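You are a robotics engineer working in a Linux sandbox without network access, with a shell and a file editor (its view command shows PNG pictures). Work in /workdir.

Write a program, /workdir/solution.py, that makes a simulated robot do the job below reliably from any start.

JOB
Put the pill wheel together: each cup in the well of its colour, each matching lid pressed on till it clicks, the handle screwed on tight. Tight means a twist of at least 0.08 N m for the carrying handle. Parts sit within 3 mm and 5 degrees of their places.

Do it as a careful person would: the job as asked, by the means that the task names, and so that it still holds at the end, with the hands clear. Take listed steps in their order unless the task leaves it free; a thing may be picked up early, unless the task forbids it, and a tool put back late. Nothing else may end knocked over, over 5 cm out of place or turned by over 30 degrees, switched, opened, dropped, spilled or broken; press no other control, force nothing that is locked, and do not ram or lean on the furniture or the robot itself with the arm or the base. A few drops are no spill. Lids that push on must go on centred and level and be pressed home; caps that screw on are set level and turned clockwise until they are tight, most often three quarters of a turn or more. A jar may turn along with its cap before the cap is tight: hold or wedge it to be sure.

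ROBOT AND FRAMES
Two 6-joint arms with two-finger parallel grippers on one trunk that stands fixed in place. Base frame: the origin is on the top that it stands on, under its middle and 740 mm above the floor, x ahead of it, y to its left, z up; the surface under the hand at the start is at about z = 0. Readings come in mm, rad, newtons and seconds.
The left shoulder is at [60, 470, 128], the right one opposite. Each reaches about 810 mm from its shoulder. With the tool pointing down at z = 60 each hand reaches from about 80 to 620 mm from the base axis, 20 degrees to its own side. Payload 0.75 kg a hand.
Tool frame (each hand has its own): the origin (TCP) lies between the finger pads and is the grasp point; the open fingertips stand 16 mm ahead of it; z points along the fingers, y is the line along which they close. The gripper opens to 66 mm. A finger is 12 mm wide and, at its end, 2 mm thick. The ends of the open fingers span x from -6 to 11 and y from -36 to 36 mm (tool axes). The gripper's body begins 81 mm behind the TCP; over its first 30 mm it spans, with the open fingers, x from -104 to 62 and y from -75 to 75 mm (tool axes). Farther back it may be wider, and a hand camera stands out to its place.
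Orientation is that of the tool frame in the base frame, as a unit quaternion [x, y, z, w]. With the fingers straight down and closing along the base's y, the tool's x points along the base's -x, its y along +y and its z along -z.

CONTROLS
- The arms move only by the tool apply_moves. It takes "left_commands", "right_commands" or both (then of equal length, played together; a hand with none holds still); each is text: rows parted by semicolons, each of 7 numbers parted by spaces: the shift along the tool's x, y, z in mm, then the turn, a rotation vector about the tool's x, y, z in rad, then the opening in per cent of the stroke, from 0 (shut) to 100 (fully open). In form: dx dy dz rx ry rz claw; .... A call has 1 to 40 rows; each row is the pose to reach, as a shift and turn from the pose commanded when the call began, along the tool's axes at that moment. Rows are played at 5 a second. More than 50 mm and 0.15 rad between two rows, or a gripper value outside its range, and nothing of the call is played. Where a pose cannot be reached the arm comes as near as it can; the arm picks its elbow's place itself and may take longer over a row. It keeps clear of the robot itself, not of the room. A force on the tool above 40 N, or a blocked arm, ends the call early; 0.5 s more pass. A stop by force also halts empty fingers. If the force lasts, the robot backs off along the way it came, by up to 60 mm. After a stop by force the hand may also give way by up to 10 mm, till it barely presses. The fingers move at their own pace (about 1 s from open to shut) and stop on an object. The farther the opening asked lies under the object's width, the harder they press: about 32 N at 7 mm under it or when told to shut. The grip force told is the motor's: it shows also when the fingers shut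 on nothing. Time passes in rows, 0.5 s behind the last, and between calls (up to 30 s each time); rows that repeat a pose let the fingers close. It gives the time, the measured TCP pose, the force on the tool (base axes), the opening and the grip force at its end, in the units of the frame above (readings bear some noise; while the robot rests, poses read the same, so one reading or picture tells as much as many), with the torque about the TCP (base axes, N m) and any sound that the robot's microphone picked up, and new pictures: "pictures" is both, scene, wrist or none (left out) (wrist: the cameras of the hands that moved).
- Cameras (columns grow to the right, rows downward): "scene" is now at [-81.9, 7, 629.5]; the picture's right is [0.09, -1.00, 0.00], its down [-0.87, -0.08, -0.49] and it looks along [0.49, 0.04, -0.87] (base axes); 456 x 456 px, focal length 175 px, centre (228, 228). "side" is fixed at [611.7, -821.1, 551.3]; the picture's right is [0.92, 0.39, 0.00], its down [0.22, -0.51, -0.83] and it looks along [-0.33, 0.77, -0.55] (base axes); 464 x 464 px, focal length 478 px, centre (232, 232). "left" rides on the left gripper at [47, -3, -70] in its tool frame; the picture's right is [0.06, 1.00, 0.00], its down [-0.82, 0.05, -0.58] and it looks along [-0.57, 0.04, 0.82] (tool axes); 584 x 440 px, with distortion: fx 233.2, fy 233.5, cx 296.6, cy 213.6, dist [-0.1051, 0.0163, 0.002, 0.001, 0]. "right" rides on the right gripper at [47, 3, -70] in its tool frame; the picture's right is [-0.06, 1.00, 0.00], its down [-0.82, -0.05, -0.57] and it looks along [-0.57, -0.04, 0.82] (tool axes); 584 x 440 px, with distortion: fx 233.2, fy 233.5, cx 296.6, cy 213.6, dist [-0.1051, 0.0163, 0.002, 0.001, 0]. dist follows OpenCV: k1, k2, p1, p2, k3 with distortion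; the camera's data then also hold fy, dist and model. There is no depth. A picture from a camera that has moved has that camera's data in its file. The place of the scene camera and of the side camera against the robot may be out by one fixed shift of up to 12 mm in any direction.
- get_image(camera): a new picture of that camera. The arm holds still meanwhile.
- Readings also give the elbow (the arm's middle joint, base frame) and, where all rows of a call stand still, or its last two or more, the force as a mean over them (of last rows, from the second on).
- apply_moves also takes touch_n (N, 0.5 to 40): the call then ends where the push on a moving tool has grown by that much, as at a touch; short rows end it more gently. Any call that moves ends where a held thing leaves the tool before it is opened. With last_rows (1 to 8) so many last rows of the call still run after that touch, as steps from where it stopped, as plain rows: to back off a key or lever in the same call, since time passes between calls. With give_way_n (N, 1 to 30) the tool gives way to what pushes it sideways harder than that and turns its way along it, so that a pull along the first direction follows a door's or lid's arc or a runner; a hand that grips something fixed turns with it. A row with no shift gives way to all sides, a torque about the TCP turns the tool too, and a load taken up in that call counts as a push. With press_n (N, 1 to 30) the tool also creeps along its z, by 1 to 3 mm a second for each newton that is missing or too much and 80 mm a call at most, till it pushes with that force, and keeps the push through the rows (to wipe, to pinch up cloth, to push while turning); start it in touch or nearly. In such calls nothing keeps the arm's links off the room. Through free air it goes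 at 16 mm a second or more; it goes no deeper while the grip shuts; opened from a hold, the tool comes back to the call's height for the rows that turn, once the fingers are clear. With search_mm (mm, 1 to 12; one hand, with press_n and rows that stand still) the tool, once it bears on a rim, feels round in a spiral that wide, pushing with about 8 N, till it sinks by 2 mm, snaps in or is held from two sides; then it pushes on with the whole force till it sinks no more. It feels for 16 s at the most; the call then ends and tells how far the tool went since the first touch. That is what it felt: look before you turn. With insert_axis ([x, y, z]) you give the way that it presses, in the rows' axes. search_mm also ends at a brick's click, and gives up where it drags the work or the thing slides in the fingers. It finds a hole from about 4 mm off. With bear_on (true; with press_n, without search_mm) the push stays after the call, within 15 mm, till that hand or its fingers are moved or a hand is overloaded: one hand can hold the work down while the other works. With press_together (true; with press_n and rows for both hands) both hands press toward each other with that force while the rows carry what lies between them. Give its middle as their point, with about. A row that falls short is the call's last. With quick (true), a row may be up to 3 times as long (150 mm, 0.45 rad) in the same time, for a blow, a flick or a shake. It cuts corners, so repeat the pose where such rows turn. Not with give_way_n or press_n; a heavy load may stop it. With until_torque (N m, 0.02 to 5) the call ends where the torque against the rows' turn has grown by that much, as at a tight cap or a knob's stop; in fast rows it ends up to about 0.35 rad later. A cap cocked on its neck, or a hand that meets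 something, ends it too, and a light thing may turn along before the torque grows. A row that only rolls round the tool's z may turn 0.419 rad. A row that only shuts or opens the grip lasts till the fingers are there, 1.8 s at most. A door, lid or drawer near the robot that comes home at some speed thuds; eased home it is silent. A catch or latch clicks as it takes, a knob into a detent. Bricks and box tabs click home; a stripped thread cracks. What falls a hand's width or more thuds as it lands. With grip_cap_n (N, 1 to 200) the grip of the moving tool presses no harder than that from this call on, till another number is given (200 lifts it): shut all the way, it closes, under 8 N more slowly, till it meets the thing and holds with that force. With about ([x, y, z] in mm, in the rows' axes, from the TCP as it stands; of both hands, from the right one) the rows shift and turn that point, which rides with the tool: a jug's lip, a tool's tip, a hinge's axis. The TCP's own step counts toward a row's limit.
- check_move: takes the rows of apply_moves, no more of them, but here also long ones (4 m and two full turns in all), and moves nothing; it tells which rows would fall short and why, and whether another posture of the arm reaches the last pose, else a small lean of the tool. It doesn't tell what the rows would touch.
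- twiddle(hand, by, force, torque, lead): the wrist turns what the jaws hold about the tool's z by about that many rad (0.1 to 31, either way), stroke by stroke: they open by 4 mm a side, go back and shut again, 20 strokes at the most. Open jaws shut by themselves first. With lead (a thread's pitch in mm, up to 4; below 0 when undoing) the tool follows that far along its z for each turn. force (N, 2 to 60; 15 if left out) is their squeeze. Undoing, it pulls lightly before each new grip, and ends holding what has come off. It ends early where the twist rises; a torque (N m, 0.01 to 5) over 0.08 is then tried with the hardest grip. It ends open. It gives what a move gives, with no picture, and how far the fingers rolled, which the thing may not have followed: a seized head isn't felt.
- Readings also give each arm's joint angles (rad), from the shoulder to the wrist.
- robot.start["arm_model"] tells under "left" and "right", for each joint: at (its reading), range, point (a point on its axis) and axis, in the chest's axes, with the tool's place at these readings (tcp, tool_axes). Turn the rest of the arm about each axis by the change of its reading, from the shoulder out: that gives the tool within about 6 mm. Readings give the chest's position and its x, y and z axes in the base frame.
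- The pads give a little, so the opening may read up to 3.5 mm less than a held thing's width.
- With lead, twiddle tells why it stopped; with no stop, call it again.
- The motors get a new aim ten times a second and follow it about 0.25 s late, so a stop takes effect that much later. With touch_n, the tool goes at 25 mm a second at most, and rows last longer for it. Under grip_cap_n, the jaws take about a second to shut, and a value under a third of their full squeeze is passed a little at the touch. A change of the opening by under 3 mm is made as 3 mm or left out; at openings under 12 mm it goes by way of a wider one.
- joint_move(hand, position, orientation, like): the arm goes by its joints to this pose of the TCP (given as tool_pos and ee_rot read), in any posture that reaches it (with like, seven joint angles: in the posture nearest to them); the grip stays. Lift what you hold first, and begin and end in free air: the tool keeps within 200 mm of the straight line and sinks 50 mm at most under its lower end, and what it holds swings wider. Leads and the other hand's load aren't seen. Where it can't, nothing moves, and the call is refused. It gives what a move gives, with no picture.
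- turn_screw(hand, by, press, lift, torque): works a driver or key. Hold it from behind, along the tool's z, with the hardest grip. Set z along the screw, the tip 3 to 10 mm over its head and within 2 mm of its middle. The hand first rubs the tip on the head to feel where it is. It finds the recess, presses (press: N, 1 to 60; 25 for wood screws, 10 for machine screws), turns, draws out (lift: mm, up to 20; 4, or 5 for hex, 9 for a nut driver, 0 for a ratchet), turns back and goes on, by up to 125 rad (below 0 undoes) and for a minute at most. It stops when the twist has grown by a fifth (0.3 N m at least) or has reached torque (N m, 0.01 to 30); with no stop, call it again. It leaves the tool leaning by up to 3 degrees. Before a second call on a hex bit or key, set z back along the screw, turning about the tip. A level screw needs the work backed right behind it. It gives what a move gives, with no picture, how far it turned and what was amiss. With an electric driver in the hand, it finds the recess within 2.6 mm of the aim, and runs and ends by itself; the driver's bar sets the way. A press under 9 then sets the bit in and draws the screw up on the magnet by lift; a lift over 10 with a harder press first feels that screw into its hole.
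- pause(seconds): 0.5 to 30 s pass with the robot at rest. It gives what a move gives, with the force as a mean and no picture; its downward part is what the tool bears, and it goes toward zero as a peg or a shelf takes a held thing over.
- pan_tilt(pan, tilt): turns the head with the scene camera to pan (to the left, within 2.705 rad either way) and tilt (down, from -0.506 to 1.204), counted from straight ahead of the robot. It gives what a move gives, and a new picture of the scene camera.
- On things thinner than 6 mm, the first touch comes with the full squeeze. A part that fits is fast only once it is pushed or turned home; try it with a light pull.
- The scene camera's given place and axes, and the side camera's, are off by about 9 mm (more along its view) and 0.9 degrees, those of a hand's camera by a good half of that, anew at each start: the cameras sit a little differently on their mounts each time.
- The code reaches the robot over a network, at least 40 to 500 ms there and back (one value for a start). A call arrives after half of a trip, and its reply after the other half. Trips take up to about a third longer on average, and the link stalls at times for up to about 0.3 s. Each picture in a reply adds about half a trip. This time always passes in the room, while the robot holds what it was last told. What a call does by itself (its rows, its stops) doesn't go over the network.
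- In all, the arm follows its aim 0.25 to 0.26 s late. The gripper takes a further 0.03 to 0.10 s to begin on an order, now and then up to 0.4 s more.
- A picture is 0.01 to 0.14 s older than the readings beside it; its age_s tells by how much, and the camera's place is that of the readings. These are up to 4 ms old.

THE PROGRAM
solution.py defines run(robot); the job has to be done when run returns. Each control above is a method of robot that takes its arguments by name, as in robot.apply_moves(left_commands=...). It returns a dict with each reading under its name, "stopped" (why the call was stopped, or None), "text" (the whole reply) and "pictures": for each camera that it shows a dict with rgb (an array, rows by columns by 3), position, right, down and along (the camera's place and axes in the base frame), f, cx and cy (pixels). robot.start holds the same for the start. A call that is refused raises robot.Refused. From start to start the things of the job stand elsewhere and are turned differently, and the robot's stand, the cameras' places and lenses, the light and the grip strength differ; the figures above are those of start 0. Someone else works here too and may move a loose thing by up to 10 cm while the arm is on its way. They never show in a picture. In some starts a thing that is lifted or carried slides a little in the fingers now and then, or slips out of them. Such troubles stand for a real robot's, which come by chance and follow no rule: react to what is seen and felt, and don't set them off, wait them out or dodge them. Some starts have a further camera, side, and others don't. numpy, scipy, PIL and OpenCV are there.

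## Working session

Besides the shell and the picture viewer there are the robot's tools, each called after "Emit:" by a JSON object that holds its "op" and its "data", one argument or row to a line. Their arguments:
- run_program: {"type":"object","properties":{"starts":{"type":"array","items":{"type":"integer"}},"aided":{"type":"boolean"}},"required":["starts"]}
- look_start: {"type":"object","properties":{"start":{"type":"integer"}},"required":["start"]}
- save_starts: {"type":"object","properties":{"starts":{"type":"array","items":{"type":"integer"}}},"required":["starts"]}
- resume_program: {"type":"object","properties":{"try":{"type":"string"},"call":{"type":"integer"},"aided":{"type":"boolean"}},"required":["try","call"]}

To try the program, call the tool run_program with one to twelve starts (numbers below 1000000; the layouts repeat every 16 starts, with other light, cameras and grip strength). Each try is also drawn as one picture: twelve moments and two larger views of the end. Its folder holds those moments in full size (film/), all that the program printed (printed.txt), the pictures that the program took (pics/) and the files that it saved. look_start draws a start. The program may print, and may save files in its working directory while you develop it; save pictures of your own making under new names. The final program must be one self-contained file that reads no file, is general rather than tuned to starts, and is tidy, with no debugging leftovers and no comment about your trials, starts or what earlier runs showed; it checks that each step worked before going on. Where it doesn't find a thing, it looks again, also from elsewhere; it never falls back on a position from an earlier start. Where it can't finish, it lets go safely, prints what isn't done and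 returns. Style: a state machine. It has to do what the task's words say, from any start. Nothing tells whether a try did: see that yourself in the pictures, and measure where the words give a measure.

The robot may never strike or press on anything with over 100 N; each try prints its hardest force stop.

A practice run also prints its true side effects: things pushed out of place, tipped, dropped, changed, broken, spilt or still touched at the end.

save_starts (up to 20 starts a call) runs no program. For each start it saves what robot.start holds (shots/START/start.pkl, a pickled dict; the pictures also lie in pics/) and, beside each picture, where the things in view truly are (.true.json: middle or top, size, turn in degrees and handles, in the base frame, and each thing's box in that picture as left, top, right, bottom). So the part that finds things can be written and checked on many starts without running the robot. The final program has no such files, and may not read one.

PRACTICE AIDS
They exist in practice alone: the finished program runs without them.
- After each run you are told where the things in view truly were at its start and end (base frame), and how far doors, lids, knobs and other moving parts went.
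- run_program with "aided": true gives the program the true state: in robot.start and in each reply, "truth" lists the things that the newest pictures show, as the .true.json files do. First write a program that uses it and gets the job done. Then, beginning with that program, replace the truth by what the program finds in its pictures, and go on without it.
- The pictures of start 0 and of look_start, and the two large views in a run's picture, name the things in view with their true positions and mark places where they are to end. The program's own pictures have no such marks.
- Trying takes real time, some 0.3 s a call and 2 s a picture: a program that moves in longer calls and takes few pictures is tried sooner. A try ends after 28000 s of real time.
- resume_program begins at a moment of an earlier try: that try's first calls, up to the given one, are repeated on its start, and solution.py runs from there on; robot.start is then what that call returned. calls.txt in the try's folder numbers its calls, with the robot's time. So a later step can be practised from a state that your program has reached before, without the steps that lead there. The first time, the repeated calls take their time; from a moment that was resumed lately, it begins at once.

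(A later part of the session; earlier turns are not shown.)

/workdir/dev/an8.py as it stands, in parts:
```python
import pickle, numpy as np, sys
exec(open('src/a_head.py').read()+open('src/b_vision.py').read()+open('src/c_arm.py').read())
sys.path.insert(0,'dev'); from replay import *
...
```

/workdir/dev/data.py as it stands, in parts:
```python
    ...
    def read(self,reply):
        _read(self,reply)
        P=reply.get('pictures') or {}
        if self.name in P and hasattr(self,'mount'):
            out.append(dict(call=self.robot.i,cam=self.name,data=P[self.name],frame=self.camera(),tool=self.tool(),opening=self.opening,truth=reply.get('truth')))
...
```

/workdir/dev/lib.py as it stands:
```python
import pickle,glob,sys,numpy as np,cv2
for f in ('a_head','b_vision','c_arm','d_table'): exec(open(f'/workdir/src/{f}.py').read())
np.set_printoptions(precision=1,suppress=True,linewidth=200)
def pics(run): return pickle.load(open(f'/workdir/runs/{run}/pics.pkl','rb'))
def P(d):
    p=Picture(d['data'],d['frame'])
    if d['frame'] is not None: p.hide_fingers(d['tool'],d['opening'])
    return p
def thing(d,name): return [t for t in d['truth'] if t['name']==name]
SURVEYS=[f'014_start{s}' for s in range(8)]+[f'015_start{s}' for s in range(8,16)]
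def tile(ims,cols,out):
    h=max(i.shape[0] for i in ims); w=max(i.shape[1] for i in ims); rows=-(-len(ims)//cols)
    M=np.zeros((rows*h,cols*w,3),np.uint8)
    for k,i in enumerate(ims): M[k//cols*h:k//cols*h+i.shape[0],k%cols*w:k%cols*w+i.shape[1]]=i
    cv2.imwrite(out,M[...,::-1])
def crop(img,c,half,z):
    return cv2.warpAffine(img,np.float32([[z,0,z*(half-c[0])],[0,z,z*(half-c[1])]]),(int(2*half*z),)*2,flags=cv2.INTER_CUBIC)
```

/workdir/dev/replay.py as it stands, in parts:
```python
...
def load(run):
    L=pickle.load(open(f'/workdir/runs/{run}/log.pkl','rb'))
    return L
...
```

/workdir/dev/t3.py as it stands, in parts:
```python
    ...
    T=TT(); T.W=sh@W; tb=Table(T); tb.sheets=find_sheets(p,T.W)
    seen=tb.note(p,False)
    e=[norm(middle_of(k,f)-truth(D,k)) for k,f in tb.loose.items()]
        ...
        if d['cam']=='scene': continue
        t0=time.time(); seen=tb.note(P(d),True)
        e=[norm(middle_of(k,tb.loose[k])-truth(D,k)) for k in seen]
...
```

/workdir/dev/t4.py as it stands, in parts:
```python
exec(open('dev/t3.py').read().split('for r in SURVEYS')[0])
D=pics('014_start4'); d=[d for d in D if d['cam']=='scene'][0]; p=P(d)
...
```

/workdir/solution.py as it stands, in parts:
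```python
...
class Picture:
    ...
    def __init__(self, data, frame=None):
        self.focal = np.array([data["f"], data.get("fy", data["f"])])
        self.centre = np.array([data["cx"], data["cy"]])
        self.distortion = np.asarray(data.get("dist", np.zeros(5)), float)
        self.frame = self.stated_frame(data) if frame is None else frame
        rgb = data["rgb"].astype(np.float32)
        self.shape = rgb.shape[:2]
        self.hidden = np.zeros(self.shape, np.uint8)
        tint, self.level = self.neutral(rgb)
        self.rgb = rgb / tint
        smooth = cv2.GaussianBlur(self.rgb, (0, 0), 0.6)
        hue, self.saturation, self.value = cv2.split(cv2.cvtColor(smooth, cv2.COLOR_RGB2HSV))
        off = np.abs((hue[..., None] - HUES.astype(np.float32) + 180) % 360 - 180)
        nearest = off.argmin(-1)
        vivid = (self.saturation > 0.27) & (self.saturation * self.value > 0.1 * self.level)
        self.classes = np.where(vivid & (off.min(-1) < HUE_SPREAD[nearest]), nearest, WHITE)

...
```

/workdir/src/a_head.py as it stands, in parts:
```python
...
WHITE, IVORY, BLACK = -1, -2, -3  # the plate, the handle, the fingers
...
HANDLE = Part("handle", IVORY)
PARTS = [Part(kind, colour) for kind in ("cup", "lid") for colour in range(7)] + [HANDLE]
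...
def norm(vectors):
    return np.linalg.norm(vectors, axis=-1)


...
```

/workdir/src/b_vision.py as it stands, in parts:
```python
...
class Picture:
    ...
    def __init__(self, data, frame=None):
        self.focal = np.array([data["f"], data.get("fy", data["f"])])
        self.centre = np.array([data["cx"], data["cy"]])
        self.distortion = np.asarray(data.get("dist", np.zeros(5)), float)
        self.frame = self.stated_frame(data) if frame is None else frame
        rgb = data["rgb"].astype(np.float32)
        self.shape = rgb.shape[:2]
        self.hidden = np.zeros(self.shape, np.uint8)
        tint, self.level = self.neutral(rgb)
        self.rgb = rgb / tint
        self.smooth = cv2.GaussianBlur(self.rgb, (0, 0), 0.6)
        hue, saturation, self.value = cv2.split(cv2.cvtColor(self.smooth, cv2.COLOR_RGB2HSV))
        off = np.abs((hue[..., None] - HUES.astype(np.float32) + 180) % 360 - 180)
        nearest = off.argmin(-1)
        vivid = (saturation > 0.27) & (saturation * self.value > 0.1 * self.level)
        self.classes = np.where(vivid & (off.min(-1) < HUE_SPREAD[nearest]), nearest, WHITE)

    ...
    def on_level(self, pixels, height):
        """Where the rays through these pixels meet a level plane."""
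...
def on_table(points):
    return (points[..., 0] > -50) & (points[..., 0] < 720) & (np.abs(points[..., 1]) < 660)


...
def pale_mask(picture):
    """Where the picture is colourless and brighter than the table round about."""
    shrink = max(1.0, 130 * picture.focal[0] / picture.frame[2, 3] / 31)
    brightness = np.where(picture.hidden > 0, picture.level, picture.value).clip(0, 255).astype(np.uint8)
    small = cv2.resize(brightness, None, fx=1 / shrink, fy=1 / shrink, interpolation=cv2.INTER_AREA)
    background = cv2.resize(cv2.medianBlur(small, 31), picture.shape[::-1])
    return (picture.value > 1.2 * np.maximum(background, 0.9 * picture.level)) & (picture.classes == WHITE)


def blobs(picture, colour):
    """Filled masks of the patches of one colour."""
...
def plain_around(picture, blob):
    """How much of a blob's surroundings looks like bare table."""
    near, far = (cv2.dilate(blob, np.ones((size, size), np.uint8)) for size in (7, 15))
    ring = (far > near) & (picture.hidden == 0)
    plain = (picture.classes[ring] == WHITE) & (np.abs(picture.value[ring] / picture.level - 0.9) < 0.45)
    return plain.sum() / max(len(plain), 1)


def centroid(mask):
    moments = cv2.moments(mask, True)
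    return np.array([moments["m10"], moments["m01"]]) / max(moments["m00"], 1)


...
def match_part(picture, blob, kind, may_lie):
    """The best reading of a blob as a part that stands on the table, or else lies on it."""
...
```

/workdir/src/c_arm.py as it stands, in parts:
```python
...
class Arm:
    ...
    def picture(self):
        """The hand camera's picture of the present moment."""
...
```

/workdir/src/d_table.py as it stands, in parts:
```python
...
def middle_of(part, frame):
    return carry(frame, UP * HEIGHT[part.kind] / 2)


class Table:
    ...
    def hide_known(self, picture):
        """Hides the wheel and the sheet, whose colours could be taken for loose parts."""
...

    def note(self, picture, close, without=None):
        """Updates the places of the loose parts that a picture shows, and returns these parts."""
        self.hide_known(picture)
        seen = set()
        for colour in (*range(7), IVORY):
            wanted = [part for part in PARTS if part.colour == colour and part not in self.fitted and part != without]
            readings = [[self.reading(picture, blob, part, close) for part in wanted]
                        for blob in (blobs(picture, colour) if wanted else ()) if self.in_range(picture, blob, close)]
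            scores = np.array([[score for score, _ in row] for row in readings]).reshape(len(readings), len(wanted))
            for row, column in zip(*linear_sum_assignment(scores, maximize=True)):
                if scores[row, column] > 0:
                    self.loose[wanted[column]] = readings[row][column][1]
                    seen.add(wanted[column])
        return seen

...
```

View /workdir/dev/a.png

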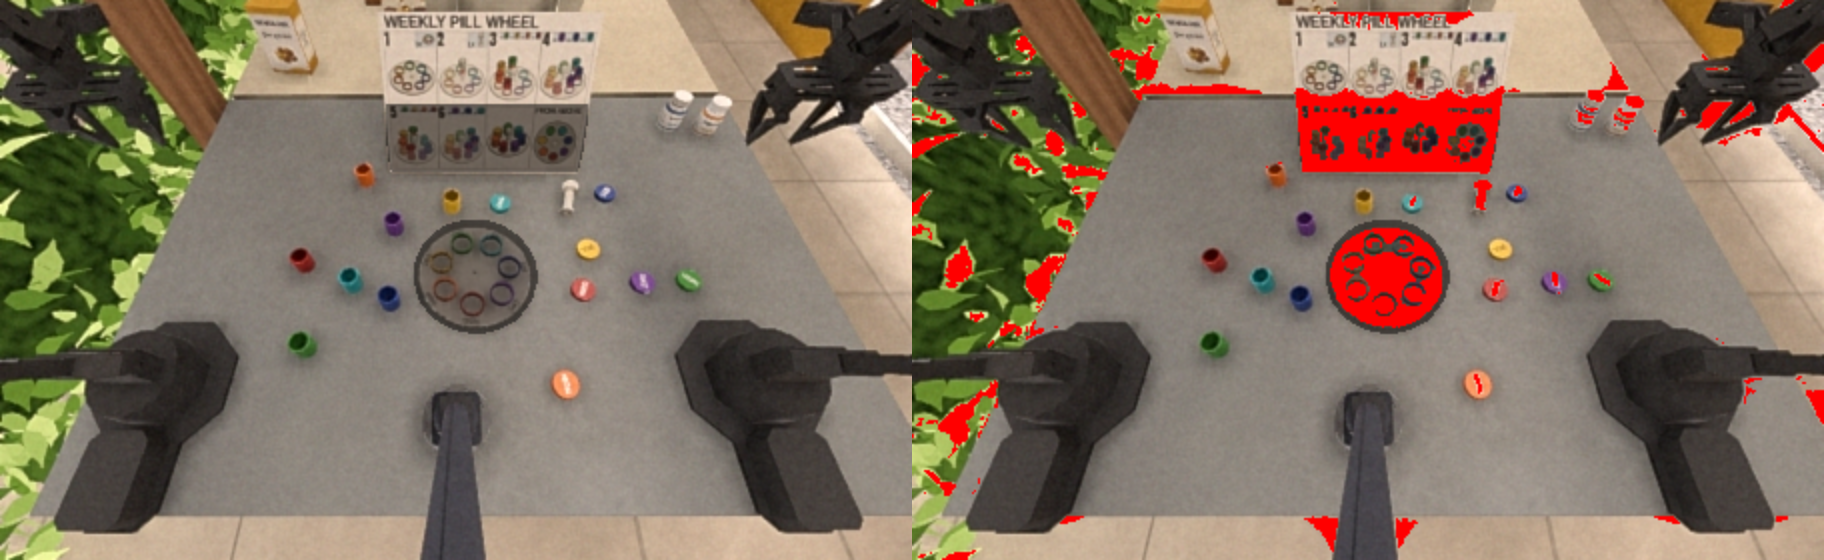

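```bash
cd /workdir && python3 - <<'E'
b=open('src/b_vision.py').read()
b=b.replace("hue, saturation, self.value =","hue, self.saturation, self.value =").replace("vivid = (saturation > 0.27) & (saturation * self.value > 0.1 * self.level)","vivid = (self.saturation > 0.27) & (self.saturation * self.value > 0.1 * self.level)")
b=b.replace("0.9 * picture.level)) & (picture.classes == WHITE)","0.9 * picture.level)) & (picture.saturation < 0.38)")
open('src/b_vision.py','w').write(b)
t=open('src/d_table.py').read()
i=t.index('    def note(')
t=t[:i]+'''    def note(self, picture, around=None):
        """Updates the places of the loose parts in a head picture, or in a hand picture round a spot.

        Returns the parts that it found.
        """
        self.hide_known(picture)
        seen = set()
        for colour in (*range(7), IVORY):
            wanted = [part for part in PARTS if part.colour == colour and part not in self.fitted]
            readings = [[self.reading(picture, blob, part, around) for part in wanted]
                        for blob in (blobs(picture, colour) if wanted else ())]
            scores = np.array([[score for score, _ in row] for row in readings]).reshape(len(readings), len(wanted))
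            for row, column in zip(*linear_sum_assignment(scores, maximize=True)):
                if scores[row, column] > 0:
                    self.loose[wanted[column]] = readings[row][column][1]
                    seen.add(wanted[column])
        return seen

    def reading(self, picture, blob, part, around):
        """How well a blob passes for a part (zero if not at all), and the part's pose if so."""
        close, spot = around is not None, picture.on_level(centroid(blob), 15.0)
        moved = norm((spot - middle_of(part, self.loose[part]))[:2]) if part in self.loose else 0.0
        if not on_table(spot) or (close and (norm((spot - around)[:2]) > 170 or moved > 170)):
            return 0.0, None
        overlap, frame = match_part(picture, blob, part.kind, may_lie=close or part == HANDLE)
        least = (0.7 if part == HANDLE else 0.8) if close else 0.5
        brighter = np.log(np.median(picture.value[blob > 0]) / picture.level).clip(-0.6, 0.6)
        score = overlap + 0.5 * plain_around(picture, blob) + 0.3 * brighter * (-1 if part.kind == "cup" else 1)
        if close:
            score += 0.15 * (moved < 35)
        else:
            score -= 0.3 * (spot[0] > 640 or abs(spot[1]) > 600)
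            score -= 0.6 * any(other == part and norm((spot - place)[:2]) < 35 for other, place in self.mirages)
        return max(score - 0.7, 0.0) * (overlap > least), frame
'''
open('src/d_table.py','w').write(t)
s=open('dev/t3.py').read()
s=s.replace("tb.note(p,False)","tb.note(p)").replace("seen=tb.note(P(d),True)","seen=tb.note(P(d),d['tool'][:3,3])")
open('dev/t3.py','w').write(s)
E
python3 dev/t3.py
```

```text
start0 w0.59 [[605.0, -165.0, 320.0]] 15 max 27 0.7s | 1:14 0:0 0:0 0:0 0:0 0:0 1h:5 1:5 1:3 dir 1.00 0.2s
start1 w0.47 [[585.0, -205.0, 255.0]] 15 max 18 0.7s | 0:0 0:0 0:0 0:0 0:0 1:9 4h:8 4h:8 3h:9 dir 1.00 0.3s
start2 w0.37 [[575.0, -160.0, 305.0]] 15 max 11 0.6s | 0:0 0:0 0:0 0:0 0:0 0:0 4h:20L 4h:3 3h:6 dir 1.00 0.2s
start3 w0.59 [[580.0, -345.0, 130.0]] 15 max 13 0.7s | 0:0 0:0 0:0 0:0 0:0 0:0 5h:6 3h:4 3h:4 dir 1.00 0.2s
start4 w0.50 [[525.0, -335.0, 180.0]] 15 max 17 1.0s | 1:25 1:9 1:4 2:8 0:0 2:8 2h:6 2h:4 3h:8 dir 1.00 0.3s
start5 w0.57 [[545.0, 15.0, 525.0]] 15 max 10 0.9s | 0:0 0:0 0:0 0:0 0:0 0:0 2h:4 2h:4 1h:3 dir 1.00 0.2s
start6 w0.41 [[580.0, -130.0, 345.0]] 15 max 8 0.9s | 1:7 1:6 0:0 0:0 0:0 1:5 2h:6 1h:5 3h:9 dir 0.99 0.2s
start7 w0.70 [[565.0, -175.0, 310.0]] 15 max 14 0.7s | 1:9 0:0 1:5 1:19 0:0 2:12 2h:10 2h:9 2h:9 dir 1.00 0.2s
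start8 w0.45 [[575.0, -205.0, 270.0]] 15 max 5 0.6s | 1:7 0:0 0:0 0:0 0:0 0:0 2h:2 2h:3 1h:3 dir 1.00 0.2s
start9 w0.47 [[545.0, -320.0, 185.0]] 15 max 13 1.0s | 2:10 1:5 0:0 0:0 0:0 2:9 3h:10 2h:9 2h:9 dir 1.00 0.1s
start10 w0.34 [[515.0, -270.0, 240.0]] 15 max 7 0.8s | 1:7 1:18 0:0 0:0 1:3 1:4 4h:2 3h:3 1:3 dir 1.00 0.2s
start11 w0.45 [[575.0, -280.0, 190.0]] 15 max 13 0.8s | 0:0 0:0 0:0 0:0 0:0 0:0 1h:5 1h:6 2h:6 dir 1.00 0.1s
start12 w0.38 [[605.0, -305.0, 185.0]] 15 max 26 0.6s | 1:16L 1:8 1:6 0:0 0:0 1:3 4h:3 2h:3 3h:5 dir 1.00 0.2s
start13 w0.40 [[575.0, -340.0, 155.0]] 15 max 18 0.5s | 0:0 1:9 1:12 2:19L 0:0 1:4 2h:5 1h:5 2h:6 dir 1.00 0.2s
start14 w0.27 [[590.0, -245.0, 225.0]] 15 max 9 0.6s | 0:0 0:0 1:6 3:12 1:5 0:0 4h:6 2h:5 3h:5 dir 1.00 0.2s
start15 w0.56 [[535.0, -230.0, 260.0]] 15 max 14 0.8s | 1:8 1:7 0:0 2:16 1:2 1:3 3h:9 4h:7 4h:7 dir 1.00 0.2s
```

```bash
cd /workdir && sed -i 's/np.maximum(background, 0.9 \* picture.level)/np.maximum(background, 0.6 * picture.level)/' src/b_vision.py && python3 dev/t3.py | cut -c1-150; python3 - <<'E'
import sys; sys.path.insert(0,'dev'); from replay import *
for r in ('008_start0','010_start0'):
  for n,k,x in load(r):
    if 'heard' in x.get('text',''): print([ (a,x[a]) for a in x if 'hear' in a or 'sound' in a],[l for l in x['text'].split('\n') if 'heard' in l])
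E
```

```text
start0 w0.59 [[605.0, -165.0, 320.0]] 15 max 27 0.9s | 1:14 0:0 0:0 0:0 0:0 0:0 1h:5 2h:5 1:3 dir 1.00 0.2s
start1 w0.47 [[585.0, -205.0, 255.0]] 15 max 18 1.0s | 0:0 0:0 0:0 0:0 0:0 1:9 4h:8 4h:8 3h:9 dir 1.00 0.3s
start2 w0.37 [[575.0, -160.0, 305.0]] 15 max 11 0.8s | 0:0 0:0 0:0 0:0 0:0 0:0 4h:20L 4h:3 3h:6 dir 1.00 0.2s
start3 w0.59 [[580.0, -345.0, 130.0]] 15 max 13 1.1s | 0:0 0:0 0:0 0:0 0:0 0:0 5h:6 3h:4 3h:4 dir 1.00 0.2s
start4 w0.50 [[525.0, -335.0, 180.0]] 15 max 17 1.2s | 1:25 1:9 1:4 2:8 0:0 2:8 2h:6 2h:4 3h:8 dir 1.00 0.3s
start5 w0.57 [[545.0, 15.0, 525.0]] 15 max 10 1.1s | 0:0 0:0 0:0 0:0 0:0 0:0 2h:4 2h:4 1h:3 dir 1.00 0.2s
start6 w0.41 [[580.0, -130.0, 345.0]] 15 max 8 1.0s | 1:7 1:6 0:0 0:0 0:0 1:5 2h:6 1h:5 3h:9 dir 0.99 0.2s
start7 w0.70 [[565.0, -175.0, 310.0]] 15 max 14 0.9s | 1:9 0:0 1:5 1:19 0:0 2:12 2h:10 2h:9 2h:9 dir 1.00 0.2s
start8 w0.45 [[575.0, -205.0, 270.0]] 15 max 5 0.9s | 1:7 0:0 0:0 0:0 0:0 0:0 2h:3 2h:3 1h:3 dir 1.00 0.2s
start9 w0.47 [[545.0, -320.0, 185.0]] 15 max 13 1.1s | 2:10 1:5 0:0 0:0 0:0 2:9 3h:10 2h:9 2h:9 dir 1.00 0.2s
start10 w0.34 [[515.0, -270.0, 240.0]] 15 max 7 1.2s | 1:7 1:18 0:0 0:0 1:3 1:4 4h:2 3h:3 1:3 dir 1.00 0.2s
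start11 w0.45 [[575.0, -280.0, 190.0]] 15 max 13 1.1s | 0:0 0:0 0:0 0:0 0:0 0:0 1h:5 1h:6 2h:6 dir 1.00 0.2s
start12 w0.38 [[605.0, -305.0, 185.0]] 15 max 26 0.9s | 1:16L 1:8 1:6 0:0 0:0 1:3 4h:3 2h:3 3h:5 dir 1.00 0.2s
start13 w0.40 [[575.0, -340.0, 155.0]] 15 max 18 0.8s | 0:0 1:9 1:12 2:19L 0:0 1:4 2h:5 1h:5 2h:6 dir 1.00 0.2s
start14 w0.27 [[590.0, -245.0, 225.0]] 15 max 9 1.0s | 0:0 0:0 1:6 3:12 1:5 0:0 4h:6 2h:5 3h:5 dir 1.00 0.2s
start15 w0.56 [[535.0, -230.0, 260.0]] 15 max 14 1.2s | 1:8 1:7 0:0 2:16 1:2 1:3 3h:8 4h:7 4h:7 dir 1.00 0.2s
[('heard', 'snap')] ['heard: snap']
[('heard', 'snap')] ['heard: snap']
[('heard', 'snap')] ['heard: snap']
```

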